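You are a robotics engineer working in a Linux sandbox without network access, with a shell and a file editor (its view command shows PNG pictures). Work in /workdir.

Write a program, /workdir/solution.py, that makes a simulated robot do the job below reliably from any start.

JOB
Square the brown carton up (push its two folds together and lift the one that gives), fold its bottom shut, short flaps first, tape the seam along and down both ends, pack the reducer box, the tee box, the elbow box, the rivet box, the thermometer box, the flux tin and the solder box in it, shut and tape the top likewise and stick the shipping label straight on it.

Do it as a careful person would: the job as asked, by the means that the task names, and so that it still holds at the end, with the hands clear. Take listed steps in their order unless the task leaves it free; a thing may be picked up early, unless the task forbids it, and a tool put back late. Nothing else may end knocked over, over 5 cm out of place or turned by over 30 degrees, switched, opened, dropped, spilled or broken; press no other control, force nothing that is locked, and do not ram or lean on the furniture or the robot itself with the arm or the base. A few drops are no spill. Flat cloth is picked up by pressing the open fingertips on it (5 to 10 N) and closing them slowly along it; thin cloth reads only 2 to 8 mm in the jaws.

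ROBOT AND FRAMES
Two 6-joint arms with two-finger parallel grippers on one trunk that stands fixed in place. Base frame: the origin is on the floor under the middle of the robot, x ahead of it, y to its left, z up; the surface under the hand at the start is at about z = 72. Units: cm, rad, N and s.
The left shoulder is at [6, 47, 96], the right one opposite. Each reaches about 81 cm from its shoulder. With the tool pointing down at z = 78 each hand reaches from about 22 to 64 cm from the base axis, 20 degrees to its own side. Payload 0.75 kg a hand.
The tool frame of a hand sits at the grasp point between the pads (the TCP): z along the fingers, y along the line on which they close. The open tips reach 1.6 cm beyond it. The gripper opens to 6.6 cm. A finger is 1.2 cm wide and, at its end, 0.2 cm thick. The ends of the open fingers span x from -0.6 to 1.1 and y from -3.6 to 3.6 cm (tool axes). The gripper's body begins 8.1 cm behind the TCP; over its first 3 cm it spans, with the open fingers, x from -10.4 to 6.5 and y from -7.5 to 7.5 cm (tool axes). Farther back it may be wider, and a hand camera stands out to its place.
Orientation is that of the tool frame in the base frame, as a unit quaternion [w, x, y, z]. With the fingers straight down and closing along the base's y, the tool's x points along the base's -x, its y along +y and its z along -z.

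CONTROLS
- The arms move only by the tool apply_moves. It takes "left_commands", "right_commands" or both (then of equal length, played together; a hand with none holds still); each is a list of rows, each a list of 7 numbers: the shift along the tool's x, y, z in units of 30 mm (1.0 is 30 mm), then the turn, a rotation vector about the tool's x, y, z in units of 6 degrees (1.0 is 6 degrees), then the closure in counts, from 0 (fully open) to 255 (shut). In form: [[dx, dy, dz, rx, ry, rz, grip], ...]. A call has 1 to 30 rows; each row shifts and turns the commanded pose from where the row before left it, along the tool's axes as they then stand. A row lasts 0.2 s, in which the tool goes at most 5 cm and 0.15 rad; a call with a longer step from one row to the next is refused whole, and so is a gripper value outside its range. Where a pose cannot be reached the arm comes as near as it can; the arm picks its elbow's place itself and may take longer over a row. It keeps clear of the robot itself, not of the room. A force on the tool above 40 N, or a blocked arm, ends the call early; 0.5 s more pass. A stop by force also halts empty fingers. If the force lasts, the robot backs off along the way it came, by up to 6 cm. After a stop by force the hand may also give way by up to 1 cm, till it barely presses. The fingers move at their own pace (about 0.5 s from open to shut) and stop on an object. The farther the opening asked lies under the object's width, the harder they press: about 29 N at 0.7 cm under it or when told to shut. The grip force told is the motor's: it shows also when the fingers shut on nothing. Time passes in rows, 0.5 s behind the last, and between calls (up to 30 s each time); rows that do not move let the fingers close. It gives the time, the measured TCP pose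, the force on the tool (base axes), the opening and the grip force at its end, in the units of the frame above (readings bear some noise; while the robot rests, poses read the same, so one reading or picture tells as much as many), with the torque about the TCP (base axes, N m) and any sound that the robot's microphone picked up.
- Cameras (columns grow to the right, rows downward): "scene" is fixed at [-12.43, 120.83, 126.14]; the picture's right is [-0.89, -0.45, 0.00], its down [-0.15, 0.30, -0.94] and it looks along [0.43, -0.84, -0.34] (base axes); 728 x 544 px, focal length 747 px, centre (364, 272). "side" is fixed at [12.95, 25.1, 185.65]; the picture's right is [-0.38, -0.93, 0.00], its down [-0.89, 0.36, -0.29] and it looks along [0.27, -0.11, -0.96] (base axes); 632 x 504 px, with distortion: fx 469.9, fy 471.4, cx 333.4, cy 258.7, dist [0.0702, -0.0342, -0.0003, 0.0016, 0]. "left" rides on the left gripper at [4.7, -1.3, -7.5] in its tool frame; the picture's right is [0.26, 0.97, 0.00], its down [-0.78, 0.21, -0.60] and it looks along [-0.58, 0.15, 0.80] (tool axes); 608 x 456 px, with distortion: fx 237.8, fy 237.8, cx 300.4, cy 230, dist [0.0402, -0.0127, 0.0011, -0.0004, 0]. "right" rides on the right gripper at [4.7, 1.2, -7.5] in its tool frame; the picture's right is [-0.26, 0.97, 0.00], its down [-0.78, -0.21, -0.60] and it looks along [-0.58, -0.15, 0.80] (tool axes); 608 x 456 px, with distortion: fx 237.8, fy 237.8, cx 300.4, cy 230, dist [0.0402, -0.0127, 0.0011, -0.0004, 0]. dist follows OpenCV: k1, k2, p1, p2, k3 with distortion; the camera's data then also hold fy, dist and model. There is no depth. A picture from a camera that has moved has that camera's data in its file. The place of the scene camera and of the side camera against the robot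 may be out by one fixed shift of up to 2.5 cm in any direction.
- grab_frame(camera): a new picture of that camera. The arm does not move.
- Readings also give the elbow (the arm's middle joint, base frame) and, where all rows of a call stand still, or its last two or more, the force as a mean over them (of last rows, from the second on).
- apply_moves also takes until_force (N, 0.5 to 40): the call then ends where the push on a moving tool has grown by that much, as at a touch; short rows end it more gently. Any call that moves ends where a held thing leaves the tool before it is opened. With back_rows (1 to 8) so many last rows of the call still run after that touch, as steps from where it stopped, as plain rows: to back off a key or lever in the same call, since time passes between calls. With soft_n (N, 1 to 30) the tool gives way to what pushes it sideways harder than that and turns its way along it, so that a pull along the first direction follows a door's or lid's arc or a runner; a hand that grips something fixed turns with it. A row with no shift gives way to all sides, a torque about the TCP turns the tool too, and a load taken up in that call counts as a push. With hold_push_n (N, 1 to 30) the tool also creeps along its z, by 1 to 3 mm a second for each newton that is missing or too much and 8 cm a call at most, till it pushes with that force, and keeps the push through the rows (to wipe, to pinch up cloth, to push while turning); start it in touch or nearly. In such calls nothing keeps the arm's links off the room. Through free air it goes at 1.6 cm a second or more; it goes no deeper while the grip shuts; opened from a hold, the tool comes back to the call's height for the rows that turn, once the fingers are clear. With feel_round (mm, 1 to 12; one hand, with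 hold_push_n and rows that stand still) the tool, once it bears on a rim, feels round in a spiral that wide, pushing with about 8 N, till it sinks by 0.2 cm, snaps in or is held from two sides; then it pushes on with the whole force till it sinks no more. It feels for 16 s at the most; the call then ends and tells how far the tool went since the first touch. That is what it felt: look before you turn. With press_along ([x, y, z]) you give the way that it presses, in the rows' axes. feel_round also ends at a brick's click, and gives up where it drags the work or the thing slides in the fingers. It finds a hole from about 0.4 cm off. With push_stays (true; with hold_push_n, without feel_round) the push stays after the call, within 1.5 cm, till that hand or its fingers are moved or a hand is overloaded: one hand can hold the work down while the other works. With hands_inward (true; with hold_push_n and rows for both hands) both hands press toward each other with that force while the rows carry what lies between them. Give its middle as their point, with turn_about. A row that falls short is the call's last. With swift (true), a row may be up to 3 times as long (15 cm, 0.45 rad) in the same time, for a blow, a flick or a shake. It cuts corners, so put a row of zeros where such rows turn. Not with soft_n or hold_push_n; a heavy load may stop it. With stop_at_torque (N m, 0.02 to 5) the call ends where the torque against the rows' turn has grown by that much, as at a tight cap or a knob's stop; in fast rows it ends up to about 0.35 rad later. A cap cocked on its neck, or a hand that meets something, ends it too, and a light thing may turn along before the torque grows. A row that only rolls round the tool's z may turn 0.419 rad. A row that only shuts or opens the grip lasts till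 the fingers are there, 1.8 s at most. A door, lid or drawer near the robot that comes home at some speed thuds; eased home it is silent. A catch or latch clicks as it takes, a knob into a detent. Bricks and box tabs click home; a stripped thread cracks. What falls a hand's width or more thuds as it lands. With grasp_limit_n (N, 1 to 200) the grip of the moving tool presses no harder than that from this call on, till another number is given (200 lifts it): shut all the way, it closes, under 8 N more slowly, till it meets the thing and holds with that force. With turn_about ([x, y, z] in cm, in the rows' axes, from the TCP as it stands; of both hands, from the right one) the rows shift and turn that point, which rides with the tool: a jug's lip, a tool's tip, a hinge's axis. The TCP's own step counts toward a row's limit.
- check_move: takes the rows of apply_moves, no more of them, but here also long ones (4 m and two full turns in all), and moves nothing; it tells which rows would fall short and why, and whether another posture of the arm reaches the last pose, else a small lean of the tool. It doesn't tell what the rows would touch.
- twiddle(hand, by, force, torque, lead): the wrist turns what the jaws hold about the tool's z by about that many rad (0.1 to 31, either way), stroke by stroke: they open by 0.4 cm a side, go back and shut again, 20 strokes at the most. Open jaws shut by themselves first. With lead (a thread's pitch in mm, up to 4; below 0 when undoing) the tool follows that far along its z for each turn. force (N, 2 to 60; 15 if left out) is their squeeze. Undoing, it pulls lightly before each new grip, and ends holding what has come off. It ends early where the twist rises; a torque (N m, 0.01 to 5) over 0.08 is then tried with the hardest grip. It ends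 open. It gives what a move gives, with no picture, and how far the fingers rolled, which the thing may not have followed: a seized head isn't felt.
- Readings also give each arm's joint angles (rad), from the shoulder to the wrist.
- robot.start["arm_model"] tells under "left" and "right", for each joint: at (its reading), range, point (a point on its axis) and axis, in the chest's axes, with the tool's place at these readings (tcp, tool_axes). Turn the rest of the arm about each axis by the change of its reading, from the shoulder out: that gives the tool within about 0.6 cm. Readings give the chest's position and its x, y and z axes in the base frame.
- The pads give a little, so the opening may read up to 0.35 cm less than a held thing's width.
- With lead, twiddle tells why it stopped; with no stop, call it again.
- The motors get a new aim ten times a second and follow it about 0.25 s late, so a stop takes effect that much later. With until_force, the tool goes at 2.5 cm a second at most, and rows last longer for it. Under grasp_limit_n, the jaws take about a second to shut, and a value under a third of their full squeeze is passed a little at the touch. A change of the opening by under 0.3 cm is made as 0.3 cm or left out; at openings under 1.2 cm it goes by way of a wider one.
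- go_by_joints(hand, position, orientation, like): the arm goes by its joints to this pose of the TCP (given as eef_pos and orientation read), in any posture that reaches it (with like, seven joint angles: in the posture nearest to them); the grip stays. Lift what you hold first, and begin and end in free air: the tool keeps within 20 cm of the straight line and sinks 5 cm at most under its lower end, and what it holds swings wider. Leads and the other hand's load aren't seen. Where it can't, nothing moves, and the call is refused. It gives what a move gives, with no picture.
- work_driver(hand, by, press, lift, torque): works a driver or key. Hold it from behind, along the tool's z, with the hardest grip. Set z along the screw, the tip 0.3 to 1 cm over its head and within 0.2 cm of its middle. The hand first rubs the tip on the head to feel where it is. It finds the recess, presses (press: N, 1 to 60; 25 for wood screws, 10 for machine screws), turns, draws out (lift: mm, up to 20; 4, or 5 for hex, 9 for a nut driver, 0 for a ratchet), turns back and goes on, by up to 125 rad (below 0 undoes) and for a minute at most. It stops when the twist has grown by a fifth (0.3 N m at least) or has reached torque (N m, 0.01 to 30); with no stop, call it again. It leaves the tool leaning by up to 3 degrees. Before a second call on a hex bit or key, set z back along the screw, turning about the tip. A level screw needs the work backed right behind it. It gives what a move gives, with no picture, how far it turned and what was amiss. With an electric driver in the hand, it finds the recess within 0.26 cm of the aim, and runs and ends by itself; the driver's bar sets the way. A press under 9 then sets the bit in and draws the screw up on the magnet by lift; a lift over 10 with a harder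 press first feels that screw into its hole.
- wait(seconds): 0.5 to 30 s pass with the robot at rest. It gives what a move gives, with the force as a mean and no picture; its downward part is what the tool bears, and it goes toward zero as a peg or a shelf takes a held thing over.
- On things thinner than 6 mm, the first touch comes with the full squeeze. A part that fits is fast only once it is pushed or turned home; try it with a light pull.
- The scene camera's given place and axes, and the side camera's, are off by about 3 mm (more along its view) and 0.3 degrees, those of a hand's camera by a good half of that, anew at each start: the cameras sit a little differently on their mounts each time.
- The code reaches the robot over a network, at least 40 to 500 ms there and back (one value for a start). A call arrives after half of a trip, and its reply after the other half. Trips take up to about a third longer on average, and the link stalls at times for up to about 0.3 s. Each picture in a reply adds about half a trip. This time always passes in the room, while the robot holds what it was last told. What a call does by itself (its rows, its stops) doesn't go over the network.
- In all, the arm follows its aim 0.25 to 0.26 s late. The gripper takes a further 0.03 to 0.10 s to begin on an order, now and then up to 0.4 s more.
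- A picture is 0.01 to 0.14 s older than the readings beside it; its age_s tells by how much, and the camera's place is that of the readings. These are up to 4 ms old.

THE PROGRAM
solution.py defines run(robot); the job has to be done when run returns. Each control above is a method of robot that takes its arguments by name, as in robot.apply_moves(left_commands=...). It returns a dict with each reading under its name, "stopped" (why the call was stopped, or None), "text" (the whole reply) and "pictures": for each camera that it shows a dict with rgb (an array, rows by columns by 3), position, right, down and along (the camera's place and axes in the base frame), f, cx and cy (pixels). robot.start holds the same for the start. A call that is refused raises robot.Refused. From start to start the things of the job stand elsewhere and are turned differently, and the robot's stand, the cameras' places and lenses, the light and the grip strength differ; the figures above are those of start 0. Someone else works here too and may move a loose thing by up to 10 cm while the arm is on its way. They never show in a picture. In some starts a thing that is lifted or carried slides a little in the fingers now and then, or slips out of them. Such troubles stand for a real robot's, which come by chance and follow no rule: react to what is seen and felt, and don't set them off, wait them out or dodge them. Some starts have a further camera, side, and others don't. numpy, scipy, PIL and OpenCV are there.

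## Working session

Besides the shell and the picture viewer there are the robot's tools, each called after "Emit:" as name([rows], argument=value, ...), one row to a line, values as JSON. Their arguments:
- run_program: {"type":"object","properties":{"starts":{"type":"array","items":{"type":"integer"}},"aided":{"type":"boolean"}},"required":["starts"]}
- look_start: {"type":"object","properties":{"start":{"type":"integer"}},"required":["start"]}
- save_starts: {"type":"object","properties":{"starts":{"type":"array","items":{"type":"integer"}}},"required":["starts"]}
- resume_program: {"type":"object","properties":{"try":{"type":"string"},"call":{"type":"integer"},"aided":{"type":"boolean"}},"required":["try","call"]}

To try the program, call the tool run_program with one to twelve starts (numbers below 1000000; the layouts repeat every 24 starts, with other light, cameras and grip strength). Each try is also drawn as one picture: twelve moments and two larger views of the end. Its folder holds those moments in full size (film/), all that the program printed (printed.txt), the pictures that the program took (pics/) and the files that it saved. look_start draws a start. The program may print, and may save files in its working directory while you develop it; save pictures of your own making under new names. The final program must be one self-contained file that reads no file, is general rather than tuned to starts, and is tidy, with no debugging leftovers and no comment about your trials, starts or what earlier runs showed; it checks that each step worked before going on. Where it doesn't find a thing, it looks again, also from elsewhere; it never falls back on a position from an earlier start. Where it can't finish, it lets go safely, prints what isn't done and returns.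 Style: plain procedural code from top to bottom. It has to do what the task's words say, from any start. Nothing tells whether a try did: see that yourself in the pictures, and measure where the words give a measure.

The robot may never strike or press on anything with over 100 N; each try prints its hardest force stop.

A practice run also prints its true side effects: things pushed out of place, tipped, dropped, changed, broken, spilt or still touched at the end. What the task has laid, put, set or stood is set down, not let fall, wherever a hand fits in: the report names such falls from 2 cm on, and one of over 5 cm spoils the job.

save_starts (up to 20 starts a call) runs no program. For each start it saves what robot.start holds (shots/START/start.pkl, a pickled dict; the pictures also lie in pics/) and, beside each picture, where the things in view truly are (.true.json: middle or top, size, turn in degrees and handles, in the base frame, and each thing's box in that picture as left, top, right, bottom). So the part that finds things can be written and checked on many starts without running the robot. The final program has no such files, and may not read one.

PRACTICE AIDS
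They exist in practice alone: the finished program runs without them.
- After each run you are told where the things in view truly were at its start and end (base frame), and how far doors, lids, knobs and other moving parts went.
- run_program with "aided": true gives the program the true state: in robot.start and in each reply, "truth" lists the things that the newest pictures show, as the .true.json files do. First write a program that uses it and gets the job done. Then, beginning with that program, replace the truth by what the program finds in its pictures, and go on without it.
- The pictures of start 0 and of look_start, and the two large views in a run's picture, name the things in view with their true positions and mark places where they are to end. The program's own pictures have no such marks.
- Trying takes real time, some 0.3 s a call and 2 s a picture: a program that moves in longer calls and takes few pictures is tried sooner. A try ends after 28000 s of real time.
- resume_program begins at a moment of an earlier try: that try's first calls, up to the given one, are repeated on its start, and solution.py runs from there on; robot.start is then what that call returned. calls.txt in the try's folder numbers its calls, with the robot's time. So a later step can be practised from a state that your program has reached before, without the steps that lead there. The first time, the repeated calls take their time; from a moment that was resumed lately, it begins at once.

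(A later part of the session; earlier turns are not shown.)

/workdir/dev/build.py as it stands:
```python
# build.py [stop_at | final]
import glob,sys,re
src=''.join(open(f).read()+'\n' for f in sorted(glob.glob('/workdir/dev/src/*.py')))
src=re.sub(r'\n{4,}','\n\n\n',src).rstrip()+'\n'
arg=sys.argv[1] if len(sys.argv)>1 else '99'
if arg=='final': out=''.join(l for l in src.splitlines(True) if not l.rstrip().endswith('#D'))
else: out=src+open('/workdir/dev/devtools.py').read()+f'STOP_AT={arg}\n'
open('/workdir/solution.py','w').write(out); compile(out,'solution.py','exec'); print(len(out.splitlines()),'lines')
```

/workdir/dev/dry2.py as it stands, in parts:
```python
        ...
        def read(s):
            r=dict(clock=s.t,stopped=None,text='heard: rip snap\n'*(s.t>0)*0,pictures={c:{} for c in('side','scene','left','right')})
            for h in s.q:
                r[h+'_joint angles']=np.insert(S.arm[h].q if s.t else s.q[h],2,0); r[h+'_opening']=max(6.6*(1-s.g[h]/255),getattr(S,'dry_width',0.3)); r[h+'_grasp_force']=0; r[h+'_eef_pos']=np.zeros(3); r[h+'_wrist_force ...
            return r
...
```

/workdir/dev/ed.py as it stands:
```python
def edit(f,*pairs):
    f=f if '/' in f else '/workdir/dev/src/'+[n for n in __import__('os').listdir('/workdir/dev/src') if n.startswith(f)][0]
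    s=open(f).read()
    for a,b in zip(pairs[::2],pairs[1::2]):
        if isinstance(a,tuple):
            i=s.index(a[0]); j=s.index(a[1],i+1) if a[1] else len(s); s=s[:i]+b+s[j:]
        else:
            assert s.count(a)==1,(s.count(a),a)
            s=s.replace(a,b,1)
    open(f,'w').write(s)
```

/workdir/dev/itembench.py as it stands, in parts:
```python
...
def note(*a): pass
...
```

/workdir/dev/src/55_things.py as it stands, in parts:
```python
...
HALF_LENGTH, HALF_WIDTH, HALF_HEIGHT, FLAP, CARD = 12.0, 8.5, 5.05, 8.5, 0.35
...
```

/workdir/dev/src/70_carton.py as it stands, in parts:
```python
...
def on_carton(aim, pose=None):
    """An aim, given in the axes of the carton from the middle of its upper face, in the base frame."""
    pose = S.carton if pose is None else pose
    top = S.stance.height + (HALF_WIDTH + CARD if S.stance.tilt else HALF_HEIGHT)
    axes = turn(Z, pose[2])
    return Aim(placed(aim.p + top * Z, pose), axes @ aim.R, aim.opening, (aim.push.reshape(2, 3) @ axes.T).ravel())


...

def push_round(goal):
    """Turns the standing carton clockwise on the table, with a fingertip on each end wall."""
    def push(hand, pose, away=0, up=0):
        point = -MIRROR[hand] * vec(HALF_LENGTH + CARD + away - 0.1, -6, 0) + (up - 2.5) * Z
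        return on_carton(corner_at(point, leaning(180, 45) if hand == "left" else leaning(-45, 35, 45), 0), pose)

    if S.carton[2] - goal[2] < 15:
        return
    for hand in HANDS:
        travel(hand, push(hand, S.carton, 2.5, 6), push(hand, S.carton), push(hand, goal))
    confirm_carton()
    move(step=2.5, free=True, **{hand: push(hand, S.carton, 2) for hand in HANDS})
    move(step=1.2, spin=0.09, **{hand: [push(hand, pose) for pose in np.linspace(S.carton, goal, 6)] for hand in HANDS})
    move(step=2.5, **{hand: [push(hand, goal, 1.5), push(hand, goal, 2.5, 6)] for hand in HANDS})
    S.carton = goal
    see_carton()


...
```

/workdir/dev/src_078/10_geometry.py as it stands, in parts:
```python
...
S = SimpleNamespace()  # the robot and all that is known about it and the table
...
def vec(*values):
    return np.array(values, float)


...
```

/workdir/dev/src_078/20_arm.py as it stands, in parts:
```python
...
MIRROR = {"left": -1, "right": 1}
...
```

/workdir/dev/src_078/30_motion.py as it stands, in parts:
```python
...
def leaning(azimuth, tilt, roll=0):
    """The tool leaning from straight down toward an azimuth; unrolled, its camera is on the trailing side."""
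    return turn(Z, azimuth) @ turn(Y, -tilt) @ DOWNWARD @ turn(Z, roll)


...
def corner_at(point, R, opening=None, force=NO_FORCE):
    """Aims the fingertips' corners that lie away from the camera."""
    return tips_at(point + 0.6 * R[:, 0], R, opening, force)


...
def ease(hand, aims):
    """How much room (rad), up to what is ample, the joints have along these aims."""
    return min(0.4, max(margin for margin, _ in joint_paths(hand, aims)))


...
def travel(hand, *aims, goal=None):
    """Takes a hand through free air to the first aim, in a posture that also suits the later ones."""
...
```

```bash
cd /workdir/dev; cat src/95_run.py; cat src/30_motion.py
```

```text
# ---------------------------------------------------------------- the job

TRIES = 4


def closing(end):
    return [(f"fold the short {end} flaps and the far one", fold_first_flaps), (f"fold the near {end} flap", fold_near_flap),
            (f"tape the {end} seam", tape_seam)]


STEPS = [("look over the table", survey), ("square the carton up", square_and_lock), ("stand it on its top", stand_up),
         *closing("bottom"), ("tip the carton onto its side", tip_onto_side), ("stand it on its bottom", tip_upright),
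         ("spread the top flaps", spread_long_flaps), *[(f"pack the {name}", partial(pack, name)) for name in ITEMS],
         *closing("top"), ("stick the label on", stick_label)]


def begin(robot):
    S.robot, S.reply, S.heard = robot, robot.start, []
    S.overview = "side" if "side" in robot.start["pictures"] else "scene"
    S.errors = {"left": np.zeros(12), "right": np.zeros(12), S.overview: np.zeros(6)}
    S.wood, S.board, S.things, S.stance, S.back, S.background = {}, {}, {}, None, 59.0, 0
    S.sizes = {name: item[1:] for name, item in ITEMS.items()} | {name: (*size, 0) for name, size in FLAT_THINGS.items()}
    S.arm = {hand: SimpleNamespace(opening=OPEN, load=[], put_back=None) for hand in HANDS}
    for hand in HANDS:
        adopt(hand)


def stand_back(hand):
    """Puts back what a hand still holds, lets go and takes the hand out of the way."""
    arm = S.arm[hand]
    for _ in range(3):
        with suppress(Trouble, S.robot.Refused):
            if arm.put_back:
                move(rest=3, **{hand: shifted(aimed(hand), 0 * Z)})
                if opening_of(hand) > 1:
                    arm.put_back()
                arm.load, arm.put_back = [], None
            loose = Aim(*aimed(hand)[:2], max(arm.opening, 2.5))
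            move(rest=2, **{hand: loose})
            if loose.p[2] < 100:
                move(step=2, **{hand: shifted(backed(loose, 7), 3 * Z)})
            park(hand)
            return


def carry_out(words, step):
    """Tries a step a few times, each time from what is then seen. Tells whether it was done."""
    for S.failures in range(TRIES):
        try:
            step()
            return True
        except (Trouble, S.robot.Refused) as trouble:
            print(f"Trying to {words}: {trouble}")
            note("TROUBLE", words, trouble, S.reply["text"][:300] if S.reply["stopped"] else ""); peek("side", "scene")  #D
        for hand in HANDS:
            stand_back(hand)
        if any(arm.put_back for arm in S.arm.values()):
            break
    return False


def run(robot):
    robot = Spy(robot)  #D
    begin(robot)
    for number, (words, step) in enumerate(STEPS):
        if not checkpoint(number, words): continue  #D
        if not carry_out(words, step):
            print("Not done:", "; ".join(words for words, _ in STEPS[number:]))
            return
    checkpoint(len(STEPS), "end")  #D
    print("The carton is packed, taped and labelled.")

# ---------------------------------------------------------------- poses to aim at

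Aim = namedtuple("Aim", "p R opening push", defaults=(None, np.zeros(6)))  # push: force (N) and torque (N m)
NO_FORCE = np.zeros(3)


def leaning(azimuth, tilt, roll=0):
    """The tool leaning from straight down toward an azimuth; unrolled, its camera is on the trailing side."""
    return turn(Z, azimuth) @ turn(Y, -tilt) @ DOWNWARD @ turn(Z, roll)


def tips_at(point, R, opening=None, force=NO_FORCE):
    return Aim(point - 1.6 * R[:, 2], R, opening, np.r_[force, NO_FORCE])


def corner_at(point, R, opening=None, force=NO_FORCE):
    """Aims the fingertips' corners that lie away from the camera."""
    return tips_at(point + 0.6 * R[:, 0], R, opening, force)


def shifted(aim, shift):
    return Aim(aim.p + shift, aim.R, aim.opening)


def backed(aim, distance):
    return shifted(aim, -distance * aim.R[:, 2])


def measured(hand):
    return Aim(*tool_pose(hand, true_joints(hand)))


def aimed(hand):
    arm = S.arm[hand]
    return Aim(*tool_pose(hand, arm.q), arm.opening, arm.push)


def true_joints(hand):
    return joints_in(S.reply, hand) + joint_offsets(hand, S.errors[hand])


def opening_of(hand):
    return S.reply[hand + "_opening"]


# ---------------------------------------------------------------- keeping clear

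HAND_PARTS = {hand: [((-2.5, -7.5, -10.7), (2.5, 7.5, -8.1)), ((-2.8, -3, -22), (2.8, 3, -10.5)),
                     ((-10.8, -2.4, -13.8), (-2.5, 2.4, -10.2)),
                     ((4.2, 1.25 * m - 1.2, -9.4), (6.6, 1.25 * m + 1.2, -6.8))] for hand, m in MIRROR.items()}


def block_points(low, high):
    """Points along the edges of a block."""
    axes = [np.linspace(a, b, int((b - a) / 2) + 2) for a, b in zip(low, high)]
    points = grid(*axes)
    return points[((points == low) | (points == high)).sum(1) >= 2]


BODY_POINTS = {hand: np.vstack([block_points(*part) for part in parts]) for hand, parts in HAND_PARTS.items()}


def finger_points(opening):
    a, b, outer, s = grid([-1, 1], [-1, 1], [0, 1], [0, 1, 2, 3, 4, 5, 6, 8]).T
    stout = np.minimum(s, 6)
    return np.column_stack([a * (0.6 + 0.36 * stout), b * (opening / 2 + outer * (0.2 + 0.4 * stout)), 1.6 - s])


def hand_points(hand, opening, load=None):
    """Points on a hand and on the blocks that it carries, in the tool's axes."""
    load = S.arm[hand].load if load is None else load
    return np.vstack([finger_points(opening), BODY_POINTS[hand]] + [block_points(*part) for part in load])


def hand_blocks(hand, aim):
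    wide = S.arm[hand].opening / 2
    fingers = [((-1.4, -wide - 1, -1.5), (1.4, wide + 1, 1.6)), ((-2.6, -wide - 2.4, -8), (2.6, wide + 2.4, -1.5))]
    return [(aim.p, aim.R, low, high) for low, high in HAND_PARTS[hand] + fingers + S.arm[hand].load]


def gaps(points, blocks):
    """The distance of each point from the nearest block, given as origin, axes and two corners."""
    return np.min([gap_to_block((points - origin) @ R, low, high) for origin, R, low, high in blocks], 0)


def room(points, aims, blocks):
    """The least distance from the blocks of points that ride with the tool, at each of these poses."""
    return gaps(np.array([aim[0] + points @ aim[1].T for aim in aims]), blocks).min(1)


# ---------------------------------------------------------------- moving

Row = namedtuple("Row", "q opening push")


def adopt(hand):
    """Takes the pose in which the arm stands as the commanded one, as the robot does after a stop."""
    arm = S.arm[hand]
    arm.q, arm.sent = true_joints(hand), tool_pose(hand, joints_in(S.reply, hand))
    arm.push, arm.way, arm.bias = np.zeros((3, 6))


def as_read(hand, q):
    return np.clip(q - joint_offsets(hand, S.errors[hand]) - S.arm[hand].bias, LOWEST + 0.004, HIGHEST - 0.004)


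def command(hand, row):
    """The robot's row for these joint angles, led by what friction, weight and the push take away."""
    arm = S.arm[hand]
    arm.way = np.clip(arm.way + (row.q - arm.q) / 0.002, -1, 1)
    offsets = joint_offsets(hand, S.errors[hand])
    arm.q, arm.opening, arm.push = np.clip(row.q, LOWEST + offsets, HIGHEST + offsets), row.opening, row.push
    weight = norm(wrist_of(hand, *tool_pose(hand, row.q))[:2]) / 9.5
    lead = np.radians(vec(0.12, 0.15 + 0.09 * weight, 0.47, 0.2, 0.25, 0.12) * arm.way - vec(0, 0.1 * weight, 0, 0, 0, 0))
    if row.push.any():
        lead += GIVE * (jacobian(hand, row.q).T @ row.push)
    (p0, R0), (p, R) = arm.sent, tool_pose(hand, as_read(hand, row.q + lead))
    shift, spin = (p - p0) @ R0, rotvec_of(R0.T @ R)
    shift *= 4.95 / max(norm(shift), 4.95)
    spin *= 0.149 / max(norm(spin), 0.149)
    arm.sent = p0 + R0 @ shift, R0 @ rotation(spin)
    return [*map(float, shift / 3), *map(float, np.degrees(spin) / 6), float(np.clip(255 * (1 - row.opening / OPEN), 0, 255))]


def play(rows, free=False):
    """Plays each hand's rows. Where they end in free air, the arm's error there is learnt."""
    count = max(map(len, rows.values()))
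    audit(rows)  #D
    for first in range(0, count, 30):
        commands = {hand + "_commands": [command(hand, own[min(i, len(own) - 1)]) for i in range(first, min(first + 30, count))]
                    for hand, own in rows.items()}
        S.reply = S.robot.apply_moves(**commands)
        S.heard += re.findall(r"\w+", S.reply["text"].partition("heard:")[2].partition("\n")[0])
        report(rows)  #D
        for hand in HANDS:
            if S.reply["stopped"] or (hand in rows and hand + " hand out of reach" in S.reply["text"]):
                adopt(hand)
        check(not S.reply["stopped"], S.reply["stopped"])
    for hand in rows if free else ():
        S.arm[hand].bias += np.clip(true_joints(hand) - S.arm[hand].q, -0.03, 0.03) * vec(0.6, 0.6, 0.6, 0.2, 0.6, 0.2)


def straight_rows(hand, q, start, aim, count):
    spin = rotvec_of(start.R.T @ aim.R)
    rows = []
    for share in np.arange(1, count + 1) / count:
        q = posture_near(hand, start.p + share * (aim.p - start.p), start.R @ rotation(share * spin), q)
        rows.append(Row(q, start.opening if aim.opening is None else aim.opening, start.push + share * (aim.push - start.push)))
    return rows


def rows_needed(start, aim, step, spin=0.125):
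    steps = norm(aim.p - start.p) / step, norm(rotvec_of(start.R.T @ aim.R)) / spin, norm(aim.push - start.push) / 3
    return int(max(steps) + 0.999) or 1


def move(step=4.0, spin=0.125, rest=0, free=False, **ways):
    """Moves one hand or both, in step, along straight lines through their lists of aims."""
    ways = {hand: way if isinstance(way, list) else [way] for hand, way in ways.items()}
    rows = {hand: [Row(S.arm[hand].q, S.arm[hand].opening, S.arm[hand].push)] for hand in ways}
    for i in range(max(map(len, ways.values()))):
        legs = {hand: (Aim(*tool_pose(hand, rows[hand][-1].q), *rows[hand][-1][1:]), way[min(i, len(way) - 1)])
                for hand, way in ways.items()}
        count = max(rows_needed(*leg, step, spin) for leg in legs.values())
        for hand, leg in legs.items():
            rows[hand] += straight_rows(hand, rows[hand][-1].q, *leg, count)
    play({hand: own[1:] + own[-1:] * rest for hand, own in rows.items()}, free)


def set_fingers(hand, opening):
    arm = S.arm[hand]
    play({hand: [Row(arm.q, opening, arm.push)] * 4})


def settle(*hands):
    """Brings hands in free air closer to their aims."""
    for _ in range(2):
        astray = [hand for hand in hands if norm(measured(hand).p - aimed(hand).p) > 0.2]
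        for hand in astray:
            lag = S.arm[hand].q - true_joints(hand)
            S.arm[hand].way = np.where(np.abs(lag) > 0.002, np.sign(lag), S.arm[hand].way)
        if astray:
            play({hand: [Row(S.arm[hand].q, S.arm[hand].opening, S.arm[hand].push)] * 2 for hand in astray}, True)


def joint_paths(hand, aims):
    """For both postures of the wrist: the room (rad) to joint limits, stretched elbow and wrist, and the path."""
    paths = []
    for q in postures(hand, aims[0].p, aims[0].R):
        path = [q]
        for start, aim in zip(aims, aims[1:]):
            path += [row.q for row in straight_rows(hand, path[-1], start, aim, rows_needed(start, aim, 5, 0.25))]
        read = np.array(path) - joint_offsets(hand, S.errors[hand])
        margins = read - LOWEST, HIGHEST - read, read[:, 2] - ELBOW_BEND, np.abs(read[:, 4])
        paths.append((min(margin.min() for margin in margins), np.array(path)))
    return paths


def effort(hand, q):
    """How much it takes to get to these joint angles."""
    return np.abs(q - S.arm[hand].q).sum() + 3 * (q[4] * S.arm[hand].q[4] < 0)


def posture_for(hand, aims):
    """Joint angles for the first of the aims from which the arm can follow the others."""
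    margin, path = max(joint_paths(hand, aims), key=lambda choice: min(choice[0], 0.25) - 0.005 * effort(hand, choice[1][0]))
    if margin < 0.12: note("   MARGIN", hand, round(margin, 2), path[0], path.min(0), path.max(0))  #D
    return path[0]


def ease(hand, aims):
    """How much room (rad), up to what is ample, the joints have along these aims."""
    return min(0.4, max(margin for margin, _ in joint_paths(hand, aims)))


def joint_rows(hand, start, goal):
    poses = [Aim(*tool_pose(hand, q)) for q in np.linspace(start, goal, 11)]
    speed = max(max(norm(b.p - a.p) / 4.2, norm(rotvec_of(a.R.T @ b.R)) / 0.13) for a, b in zip(poses, poses[1:]))
    return list(np.linspace(start, goal, int(max(10 * speed, np.abs(goal - start).max() / 0.16)) + 2)[1:])


def detour(hand, q, shift):
    """Joint angles along a straight line from q."""
    start = Aim(*tool_pose(hand, q))
    return [q] + [row.q for row in straight_rows(hand, q, start, shifted(start, shift), int(norm(shift) / 4) + 1)]


def clear_route(hand, goal, opening):
    """A way out, across and in to these joint angles that keeps the hand clear of everything."""
    other = HANDS[hand == "left"]
    blocks = obstacles() + hand_blocks(other, aimed(other))
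    points = hand_points(hand, max(opening, S.arm[hand].opening))
    aside = -MIRROR[hand] * Y
    shifts = [0 * Z, 6 * Z, 12 * Z, 6 * Z + 10 * aside, 19 * Z, 14 * Z + 18 * aside]
    wanted = min(3.0, room(points, [tool_pose(hand, q) for q in (S.arm[hand].q, goal)], blocks).min() - 0.2)
    best = (-np.inf, [], [goal], [])
    for out, back in sorted(itertools.product(shifts, shifts), key=lambda pair: norm(pair[0]) + norm(pair[1])):
        leaving, coming = detour(hand, S.arm[hand].q, out), detour(hand, goal, back)[::-1]
        between = joint_rows(hand, leaving[-1], coming[0])
        read = np.array(leaving[1:] + coming[:-1]).reshape(-1, 6) - joint_offsets(hand, S.errors[hand])
        if (read < LOWEST - 0.1).any() or (read > HIGHEST + 0.1).any():
            continue
        ends = room(points, [tool_pose(hand, q) for q in leaving + coming], blocks).min() - wanted
        middle = room(points, [tool_pose(hand, q) for q in between], blocks)
        share = np.linspace(0, 1, len(middle))
        score = min(ends, (middle - np.minimum(3.0, wanted + 1.0 * len(middle) * np.minimum(share, 1 - share))).min())
        if score > best[0]:
            best = (score, leaving[1:] if out.any() else [], between, coming[1:] if back.any() else [])
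        if score >= 0:
            break
    if best[0] < 0: note("   ROUTE", hand, round(best[0], 1), round(wanted, 1))  #D
    check(best[0] > -3, f"the {hand} hand finds no clear way")
    return best[1:]


def flip_wrist(hand, q):
    """Goes by joints to the wrist's other posture, which rows cannot reach."""
    arm = S.arm[hand]
    read = as_read(hand, q)
    p, R = tool_pose(hand, read)
    S.reply = S.robot.go_by_joints(hand=hand, position=p.tolist(), like=np.insert(read, 2, 0).tolist(),
                                   orientation=np.roll(Rotation.from_matrix(R).as_quat(), 1).tolist())
    arm.q, arm.sent = q, (p, R)
    report([hand])  #D
    if S.reply["stopped"]:
        adopt(hand)
    check(not S.reply["stopped"], S.reply["stopped"])


def travel(hand, *aims, goal=None):
    """Takes a hand through free air to the first aim, in a posture that also suits the later ones."""
    goal = posture_for(hand, aims) if goal is None else goal
    opening = S.arm[hand].opening if aims[0].opening is None else aims[0].opening
    leaving, between, coming = clear_route(hand, goal, opening)
    rows = [Row(q, S.arm[hand].opening, aims[0].push) for q in leaving]
    if goal[4] * S.arm[hand].q[4] < 0:
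        if rows:
            play({hand: rows})
        flip_wrist(hand, between[-1])
        rows, between = [], between[-1:]
    play({hand: rows + [Row(q, opening, aims[0].push) for q in between + coming]}, True)
```

```bash
cd /workdir/dev; python3 - <<'E'
exec(open('ed.py').read())
edit('70', ("def push_round(goal):", "    if S.carton[2] - goal[2] < 15:"), '''def push_round(goal):
    """Turns the standing carton clockwise on the table, with a fingertip on each end wall."""
    choices = {"left": [leaning(180, 35), leaning(180, 55), leaning(200, 60), leaning(180, 25)],
               "right": [leaning(-45, 35, 45), leaning(-45, 45, 45)]}
    leans = {}

    def push(hand, pose, away=0, up=0, R=None):
        point = -MIRROR[hand] * vec(HALF_LENGTH + CARD + away - 0.1, -6, 0) + (up - 2.5) * Z
        return on_carton(corner_at(point, leans[hand] if R is None else R, 0), pose)

    def whole_way(hand, R=None):
        return [push(hand, S.carton, 2.5, 6, R)] + [push(hand, pose, R=R) for pose in np.linspace(S.carton, goal, 4)]

''')
edit('70', '''        travel(hand, push(hand, S.carton, 2.5, 6), push(hand, S.carton), push(hand, goal))
''', '''        leans[hand] = max(choices[hand], key=lambda R: min(0.25, ease(hand, whole_way(hand, R))))
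        note("   lean", hand, [round(ease(hand, whole_way(hand, R)), 2) for R in choices[hand]])  #D
        travel(hand, *whole_way(hand))
''')
E
cd ..; python3 dev/build.py; cd dev; time OMP_NUM_THREADS=1 K="lean push_round TROUBLE ==" python3 dry2.py 11 7 16 3 0 5 2>&1 | tail -40
```

```text
2424 lines
The label lies 0 degrees off the carton's edges.
The carton is packed, taped and labelled.
== 11 time 873 cpu 12
  lean left [0.24, 0.39, 0.4, 0.4]
  HOP push_round:1467 left
  lean right [0.27, 0.07]
The label lies 0 degrees off the carton's edges.
The carton is packed, taped and labelled.
== 7 time 861 cpu 12
  lean left [0.24, 0.39, 0.4, 0.4]
  HOP push_round:1467 left
  lean right [0.27, 0.07]
The label lies 0 degrees off the carton's edges.
The carton is packed, taped and labelled.
== 16 time 861 cpu 12
  lean left [0.24, 0.39, 0.4, 0.4]
  HOP push_round:1467 left
  lean right [0.27, 0.07]
The label lies 0 degrees off the carton's edges.
The carton is packed, taped and labelled.
== 3 time 871 cpu 12
  lean left [0.24, 0.39, 0.4, 0.4]
  HOP push_round:1467 left
  lean right [0.27, 0.07]
The label lies 0 degrees off the carton's edges.
The carton is packed, taped and labelled.
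== 0 time 857 cpu 11
  lean left [0.24, 0.39, 0.4, 0.4]
  HOP push_round:1467 left
  lean right [0.27, 0.07]
The label lies 0 degrees off the carton's edges.
The carton is packed, taped and labelled.
== 5 time 871 cpu 12
  lean left [0.24, 0.39, 0.4, 0.4]
  HOP push_round:1467 left
  lean right [0.27, 0.07]
real	1m11.209s
user	1m6.737s
sys	0m0.979s
```

```bash
cd /workdir/dev; python3 - <<'E'
exec(open('ed.py').read())
edit('70', ("def push_round(goal):", "    if S.carton[2] - goal[2] < 15:"), '''def push_round(goal):
    """Turns the standing carton clockwise on the table, with a fingertip on each end wall."""
    def push(hand, pose, away=0, up=0):
        point = -MIRROR[hand] * vec(HALF_LENGTH + CARD + away - 0.1, -6, 0) + (up - 2.5) * Z
        return on_carton(corner_at(point, leaning(180, 55) if hand == "left" else leaning(-45, 35, 45), 0), pose)

''')
edit('70', '''        leans[hand] = max(choices[hand], key=lambda R: min(0.25, ease(hand, whole_way(hand, R))))
        note("   lean", hand, [round(ease(hand, whole_way(hand, R)), 2) for R in choices[hand]])  #D
        travel(hand, *whole_way(hand))
''', '''        travel(hand, push(hand, S.carton, 2.5, 6), push(hand, S.carton), push(hand, goal))
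''')
E
cd ..; python3 dev/build.py; cd dev; time OMP_NUM_THREADS=1 K="push_round TROUBLE ==" python3 dry2.py 11 7 2>&1 | tail -40; cat src/80_tape.py
```

```text
2415 lines
The label lies 0 degrees off the carton's edges.
The carton is packed, taped and labelled.
== 11 time 873 cpu 13
  HOP push_round:1458 left
The label lies 0 degrees off the carton's edges.
The carton is packed, taped and labelled.
== 7 time 861 cpu 12
  HOP push_round:1458 left

# ---------------------------------------------------------------- taping

GRIP_AT, GRIP_AXES, GUN_MIDDLE, GUN_WEIGHT = vec(-4.8, -1.8, -0.4), np.diag([1.0, -1, -1]), vec(3.1, -0.5, 0), 4.6
WALL = HALF_LENGTH + CARD + 1.15  # how far from the carton's middle the roller is on an end wall
GUN_LOAD = [np.sort([GRIP_AXES @ (corner - GRIP_AT) for corner in part], 0) for part in GUN_PARTS]
HANDLE_HULL = (grid([-14.95, -2.15], [-2.45, -1.15], [-1.4, 1.4])[:, None]
               + [0.45 * unit(v) for v in grid(*[(-1, 0, 1)] * 3) if v.any()]).reshape(-1, 3)


def gun_in_hand(seat):
    """The gun's place and axes in the tool's, as it has pivoted, twisted and slid two ways in the fingers."""
    R = turn(Y, seat[0]) @ turn(Z, seat[1]) @ GRIP_AXES
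    return Aim(vec(seat[2], 0, seat[3]) - R @ GRIP_AT, R)


def holding_gun(origin, axes, weight=4, force=NO_FORCE):
    """The right hand's aim that brings the gun to a pose, with a force at its roller."""
    gun = gun_in_hand(S.seat)
    R = axes @ gun.R.T
    p = origin - R @ gun.p
    torque = np.cross(origin + axes @ ROLLER - p, force) + np.cross(origin + axes @ GUN_MIDDLE - p, weight * Z)
    return Aim(p, R, 0, np.r_[force + weight * Z, torque / 100])


def rolled_over(pose, swing, share, up=0):
    """The gun on its way from its side onto its roller, which stays on the board so that the gun can't droop."""
    late = max(0, share - 0.12) / 0.88
    axes = turn(Z, pose[2] + swing * late) @ turn(Y, 40 * late) @ turn(X, 90 * share)
    corner = axes @ (ROLLER - 2.9 * Z)
    origin = placed(ROLLER + 3 * min(1, late / 0.35) * Y, pose) - corner + (BOARD + 1.15 * norm(axes[2, :2]) + up) * Z
    aim = holding_gun(origin, axes, 4 if up else 2.5)
    return aim._replace(push=aim.push * (1, 1, 1, 0, 0, 0))


def at_roller(x, z, pitch, forward=0, upward=0, y=0):
    """The gun's roller at a place along the seam, with its handle raised by the pitch."""
    along = -X * cos(pitch) - Z * sin(pitch)
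    axes = np.column_stack([along, np.cross(Y, along), Y])
    return on_carton(holding_gun(vec(x, y, z) - axes @ ROLLER, axes, force=vec(forward, 0, upward)))


def gun_point(point):
    """A point of the held gun, in the axes of the carton."""
    hand, gun = measured("right"), gun_in_hand(S.seat)
    return in_carton(hand.p + hand.R @ (gun.p + gun.R @ point))


def feel_twist():
    """Tells how far the gun's handle has twisted in the fingers from how far it has forced them apart."""
    S.seat[1] = S.last_wall * np.interp(opening_of("right") - S.snug, (0.01, 0.04, 0.19, 0.55, 1.0), (0, 3, 9, 20, 30))


def see_grip():
    """Finds from the outline of its red handle how the gun sits in the fingers."""
    view, hand = look("right"), measured("right")
    red = np.clip((-0.04 - view.green) / 0.1, 0, 1) * (view.light > 3) - 0.5

    def handle(seat):
        gun = gun_in_hand(seat)
        return silhouette(view, hand.p + (gun.p + HANDLE_HULL @ gun.R.T) @ hand.R.T)

    seat = climb(lambda seat: (handle(seat) * red).sum() - 20 * norm(seat / vec(20, 5, 1, 1)) ** 2, np.zeros(4), vec(-6, 4, 0.6, 0.6))
    check(np.average(red, weights=handle(seat)) > 0.25, "the tape gun is not in the hand")
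    S.seat = seat * vec(0.6, 0, 1.4, 0)  # the outline overstates the pivot and understates the slide
    feel_twist()
    compare_grip(seat)  #D


def across_seam(view, image, places, reach):
    """The image along lines across the seam, in steps of 1 mm; each place is an x and a z in the carton's axes."""
    top = on_carton(Aim(0 * Z, np.eye(3)))
    points = np.array([vec(x, 0, z) + np.outer(span(reach, 0.1), Y) for x, z in places])
    return np.nan_to_num(sample(image, project(view, top.p + points @ top.R.T)))


def see_roller_on_seam():
    """Sights along the seam with the left hand's camera, and corrects the roller's place across it."""
    view, roller = look("left"), gun_point(ROLLER)
    light = np.median(across_seam(view, view.light, [(x, CARD) for x in np.arange(-6, 0, 0.4)], 2.4), 0)
    seam = span(2, 0.1)[np.argmax(np.minimum(light[:-8], light[8:]) - light[4:-4])]
    warmth = np.percentile(across_seam(view, view.warmth, [(roller[0] + 1, roller[2] + dz) for dz in span(1, 0.2)], 9), 65, 0)
    contrast = np.convolve(warmth, np.r_[[-0.1] * 5, [0] * 3, [1 / 45] * 45, [0] * 3, [-0.1] * 5], "valid")
    off = span(6, 0.1)[contrast.argmax()] - seam
    note("   sight seam", round(seam, 1), "off", round(off, 1), "model", roller, "contrast", round(contrast.max(), 2))  #D
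    check(contrast.max() > 0.3, "the tape gun's roller is not over the seam")
    S.seat[3] -= off - roller[1]
    return off


def take_gun():
    """Takes the tape gun by its handle and stands it up."""
    def way(pose, swing):
        grasp = rolled_over(pose, swing, 0)
        grasp = Aim(grasp.p, turn(heading(pose[2]), 11) @ grasp.R, 5.5)
        return ([backed(grasp, 10), backed(grasp, 4), grasp] + [rolled_over(pose, swing, share) for share in np.linspace(0.15, 0.85, 7)]
                + [rolled_over(pose, swing, 1, up) for up in (3, 10)] + [at_roller(-21, 3, 85)])

    def merit(pose, swing):
        aims = way(pose, swing) + seam
        blocks = blocks_of(["label feeder"]) + carton_blocks(S.carton, S.flaps)
        free = room(hand_points("right", 2.2, GUN_LOAD), aims[3:-4], blocks).min()
        return min(ease("right", aims), 0.15) + 0.1 * min(free, 2) - 0.001 * abs(swing + 30)

    S.seat, S.last_wall = np.zeros(4), -1
    seam = [at_roller(-WALL, -4.5, 120), at_roller(10, 1.3, 85), at_roller(WALL, -4.5, 15)]
    if S.failures:
        seen = find_gun(overview(), (S.things["tape board"] + S.carton) / 2, 40)
        check(seen is not None, "the tape gun is not to be seen")
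        S.things["tape gun"] = seen
    for _ in range(3):
        pose = S.things["tape gun"]
        swing = max(range(-50, 11, 10), key=lambda swing: merit(pose, swing))
        note("   swing", swing, round(merit(pose, swing), 2))  #D
        travel("right", *way(pose, swing), *seam)
        seen = find_gun(overview() + [look("right")], pose, 14)
        check(seen is not None, "the tape gun is not to be seen")
        S.things["tape gun"] = seen
        compare_gun(seen)  #D
        if norm((seen - pose) * vec(1, 1, 0.2)) < 1.5:
            break
    aims = way(seen, swing)
    move(free=True, right=aims[1])
    move(step=1.5, right=aims[2])
    settle("right")
    set_fingers("right", 0)
    check(1.7 < opening_of("right") < 2.6, "the fingers have missed the tape gun's handle")
    S.snug = opening_of("right")
    S.arm["right"].load, S.arm["right"].put_back = GUN_LOAD, partial(put_gun_back, S.things.pop("tape gun"), swing)
    move(step=2, spin=0.1, right=aims[3:-1])
    move(step=3, spin=0.1, right=aims[-1])
    S.snug = min(S.snug, opening_of("right"))


def put_gun_back(pose, swing):
    """Takes the gun round the carton's near side and lays it down where it was."""
    x, y, z = gun_point(ROLLER)
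    if abs(y) < 12 and z < 2:
        aside = shifted(aimed("right"), 2.5 * np.sign(x) * (z < 0) * heading(S.carton[2]))
        move(step=1.5, right=[aside, shifted(aside, (3 - z) * Z)])
    if abs(y) < 12:
        move(step=3, spin=0.1, right=[at_roller(x, 3, 85, y=14), at_roller(min(x, -12), 3, 85, y=14)])
    see_grip()
    move(step=3, spin=0.1, right=[rolled_over(pose, swing, 1, 12), rolled_over(pose, swing, 0.85, 3)])
    S.seat[1] = 0  # the handle twists back once the roller rests on the board
    move(step=2, spin=0.1, right=[rolled_over(pose, swing, share) for share in np.linspace(0.85, 0.13, 7)])
    check(measured("right").p[2] < GUN_LIES + 3, "the tape gun does not come down on its board")
    move(rest=3, right=Aim(*aimed("right")[:2], 4.5))
    S.arm["right"].load, S.arm["right"].put_back, S.things["tape gun"] = [], None, pose
    move(right=backed(aimed("right"), 12))


def on_both_flaps(height, force=0):
    return on_carton(tips_at(vec(7.5, 0, height), leaning(180, 25), OPEN, -force * Z))


def beside_seam(height, force=0):
    return on_carton(corner_at(vec(-3, -5.8, height), leaning(120, 30), 3, -force * Z))


def roll(loose, *way, step=0.5, rest=0):
    """Takes the roller along a way; `loose` marks the axes in which nothing holds it, so that its error is corrected."""
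    dx, dy, dz = S.lead
    move(step=step, rest=rest, right=[at_roller(x + dx, z + dz, *more, y=dy) for x, z, *more in way])
    S.lead = S.lead + 0.8 * np.clip(vec(way[-1][0], 0, way[-1][1]) - gun_point(ROLLER), -1.5, 1.5) * loose
    feel_twist()
    note("   roller", vec(*way[-1]), gun_point(ROLLER), "lead", S.lead, "twist", round(S.seat[1], 1), "wall", round(wall_force(), 1))  #D
    return gun_point(ROLLER)


def wall_force():
    """The force along the seam on the roller, from the wrist's torque that the gun's weight does not account for."""
    grip, torque = gun_point(GRIP_AT), 100 * measured("right").R[:, 2] @ S.reply["right_wrist_torque"]
    return (torque - GUN_WEIGHT * (grip - gun_point(GUN_MIDDLE))[0]) / (grip - gun_point(ROLLER))[2]


def roll_on_wall(side, heights, pitches):
    """Rolls the tape onto the far (-1) or near (1) end wall with a steady force. Returns where the wall was felt."""
    roll(X + Y + Z, (side * (WALL + 2), heights[0], pitches[0]), step=1.5)
    S.last_wall, push, felt, twist = side, 3 - side, [], 0
    S.heard.clear()
    for z, pitch in zip(heights, pitches):
        for _ in range(10):
            place = roll(Y + Z, (side * WALL, z, pitch, -side * push), rest=1)
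            lacking = 5.2 - side * wall_force()
            push += np.clip(lacking, -2, 2.5)
            check(side * place[0] > WALL - 3 and abs(S.seat[1]) < 28, "the roller finds no hold on the end wall")
            felt += [place[0]] * int(lacking < 2.5)
            yielded, twist = S.seat[1] - twist, S.seat[1]
            S.seat[1] += 0.6 * yielded * (abs(twist) < 14)  # the handle goes on twisting till it lies against the fingers
            if lacking < 0.6 and abs(place[2] - z) < 0.6:
                break
        probe()  #D
    check(felt and "rip" in S.heard, "the tape does not take on the end wall")
    return np.mean(felt)


def start_tape():
    """Starts the tape on the far end wall and brings it over the edge. Returns how far the carton was off along the seam."""
    S.lead = np.zeros(3)
    roll(X + Y + Z, (-WALL - 2.5, 2.5, 105), step=2)
    see_grip()
    see_roller_on_seam()
    off = np.clip(roll_on_wall(-1, np.linspace(-4.3, -1.3, 4), [114] * 4) + WALL, -1.5, 1.5)
    S.seat[1] = 0
    roll(Y, (off - WALL - 0.7, -1.3, 112))
    roll(Y, (off - WALL - 0.5, 2, 105), (off - 10.3, 2.5, 85), step=1.2)
    see_grip()
    for _ in range(4):
        place = roll(X + Y + Z, (off - 10.3, 2.5, 85))
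        if abs(see_roller_on_seam()) < 0.6 and abs(place[0] - off + 10.3) < 0.6:
            break
    return off


def finish_tape():
    """Takes the tape down the near end wall, with the handle as low as the robot's body allows, and cuts it."""
    heights = np.linspace(-1, -4.3, 4)
    pitches = np.interp(on_carton(Aim(0 * Z, np.eye(3))).p[2] + heights, (77.5, 81.5), (39, 24))
    roll(Y, (gun_point(ROLLER)[0], 3, 80), (WALL + 1, 3, pitches[0]), (WALL + 2, 2, pitches[0]), step=1.2)
    roll_on_wall(1, heights, pitches)
    S.heard.clear()
    for pitch in (46, 53, 58):
        if "snap" not in S.heard:
            roll(Y + Z, (WALL, -4.5, pitch, -2))
    roll(Y, (WALL + 3, -4.5, 55), (WALL + 3, 3.5, 55), (WALL + 3, 3.5, 85), step=1.5)


def run_tape():
    """Holds the long flaps shut with the left hand and runs the gun along the seam."""
    travel("left", on_both_flaps(8), on_both_flaps(0), beside_seam(3))
    confirm_carton()
    move(free=True, left=on_both_flaps(7))
    move(step=1, left=[on_both_flaps(5.3), on_both_flaps(3, 8), on_both_flaps(0.7, 16), on_both_flaps(0.6, 20)])
    check(tips_of("left")[2] < 1.5, "the long flaps do not close")
    see_carton(90, 90, 90, 90)
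    off = start_tape()
    S.heard.clear()
    roll(Y, (off - 10.3, 1.35, 85, 0, -12), rest=1)
    for x in (-7, -3):
        roll(X + Y, (off + x, 1.35, 85, 0.5, -12), step=0.7)
    check("rip" in S.heard and "snap" not in S.heard, "the tape does not run off the roll")
    move(step=1.5, left=[on_both_flaps(0.6), on_both_flaps(5), on_carton(tips_at(vec(9, -11, 5), leaning(150, 25)))])
    for x in (3, 8, 10.3):
        roll(X + Y, (off + x, 1.35, 85, 0.5, -12), step=0.8)
    probe()  #D
    move(step=2.5, free=True, left=beside_seam(4))
    move(step=1, left=[beside_seam(0.2), beside_seam(0.2, 15)])
    finish_tape()
    move(left=[beside_seam(0.2), beside_seam(5), shifted(beside_seam(5), vec(0, 22, 8))])


def seam_is_taped():
    """Whether each hand's camera sees tape on its half of the seam and down its end wall."""
    travel("right", on_carton(Aim(vec(-22, 7, 2), leaning(-35, 20), OPEN)))
    travel("left", on_carton(Aim(vec(22, -7, 4), leaning(145, 20), OPEN)))
    see_carton(88, 88, (42, 90), (42, 90))
    contrasts = []
    for hand in HANDS:
        places = [(x, CARD) for x in (0, 3.5, 7, 10.5)] + [(HALF_LENGTH + CARD, z) for z in (-1.2, -2.4, -3.6)]
        view = look(hand)
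        warmth = across_seam(view, view.warmth, np.multiply(places, (-MIRROR[hand], 1)), 6.5)
        contrasts += list(np.median(warmth[:, 52:79], 1) - np.percentile(np.c_[warmth[:, :22], warmth[:, -22:]], 75, 1))
    note("   TAPE", np.round(100 * np.array(contrasts)).reshape(2, -1))  #D
    if np.max(np.reshape(contrasts, (2, -1))[:, :4]) > 0.3:
        S.flaps = [90] * 4
    return min(contrasts) > 0.2


def tape_seam():
    if not (S.failures and seam_is_taped()):
        take_gun()
        run_tape()
        S.arm["right"].put_back()
        check(seam_is_taped(), "the tape does not lie all along the seam and down both ends")
real	0m25.087s
user	0m23.809s
sys	0m0.400s
```

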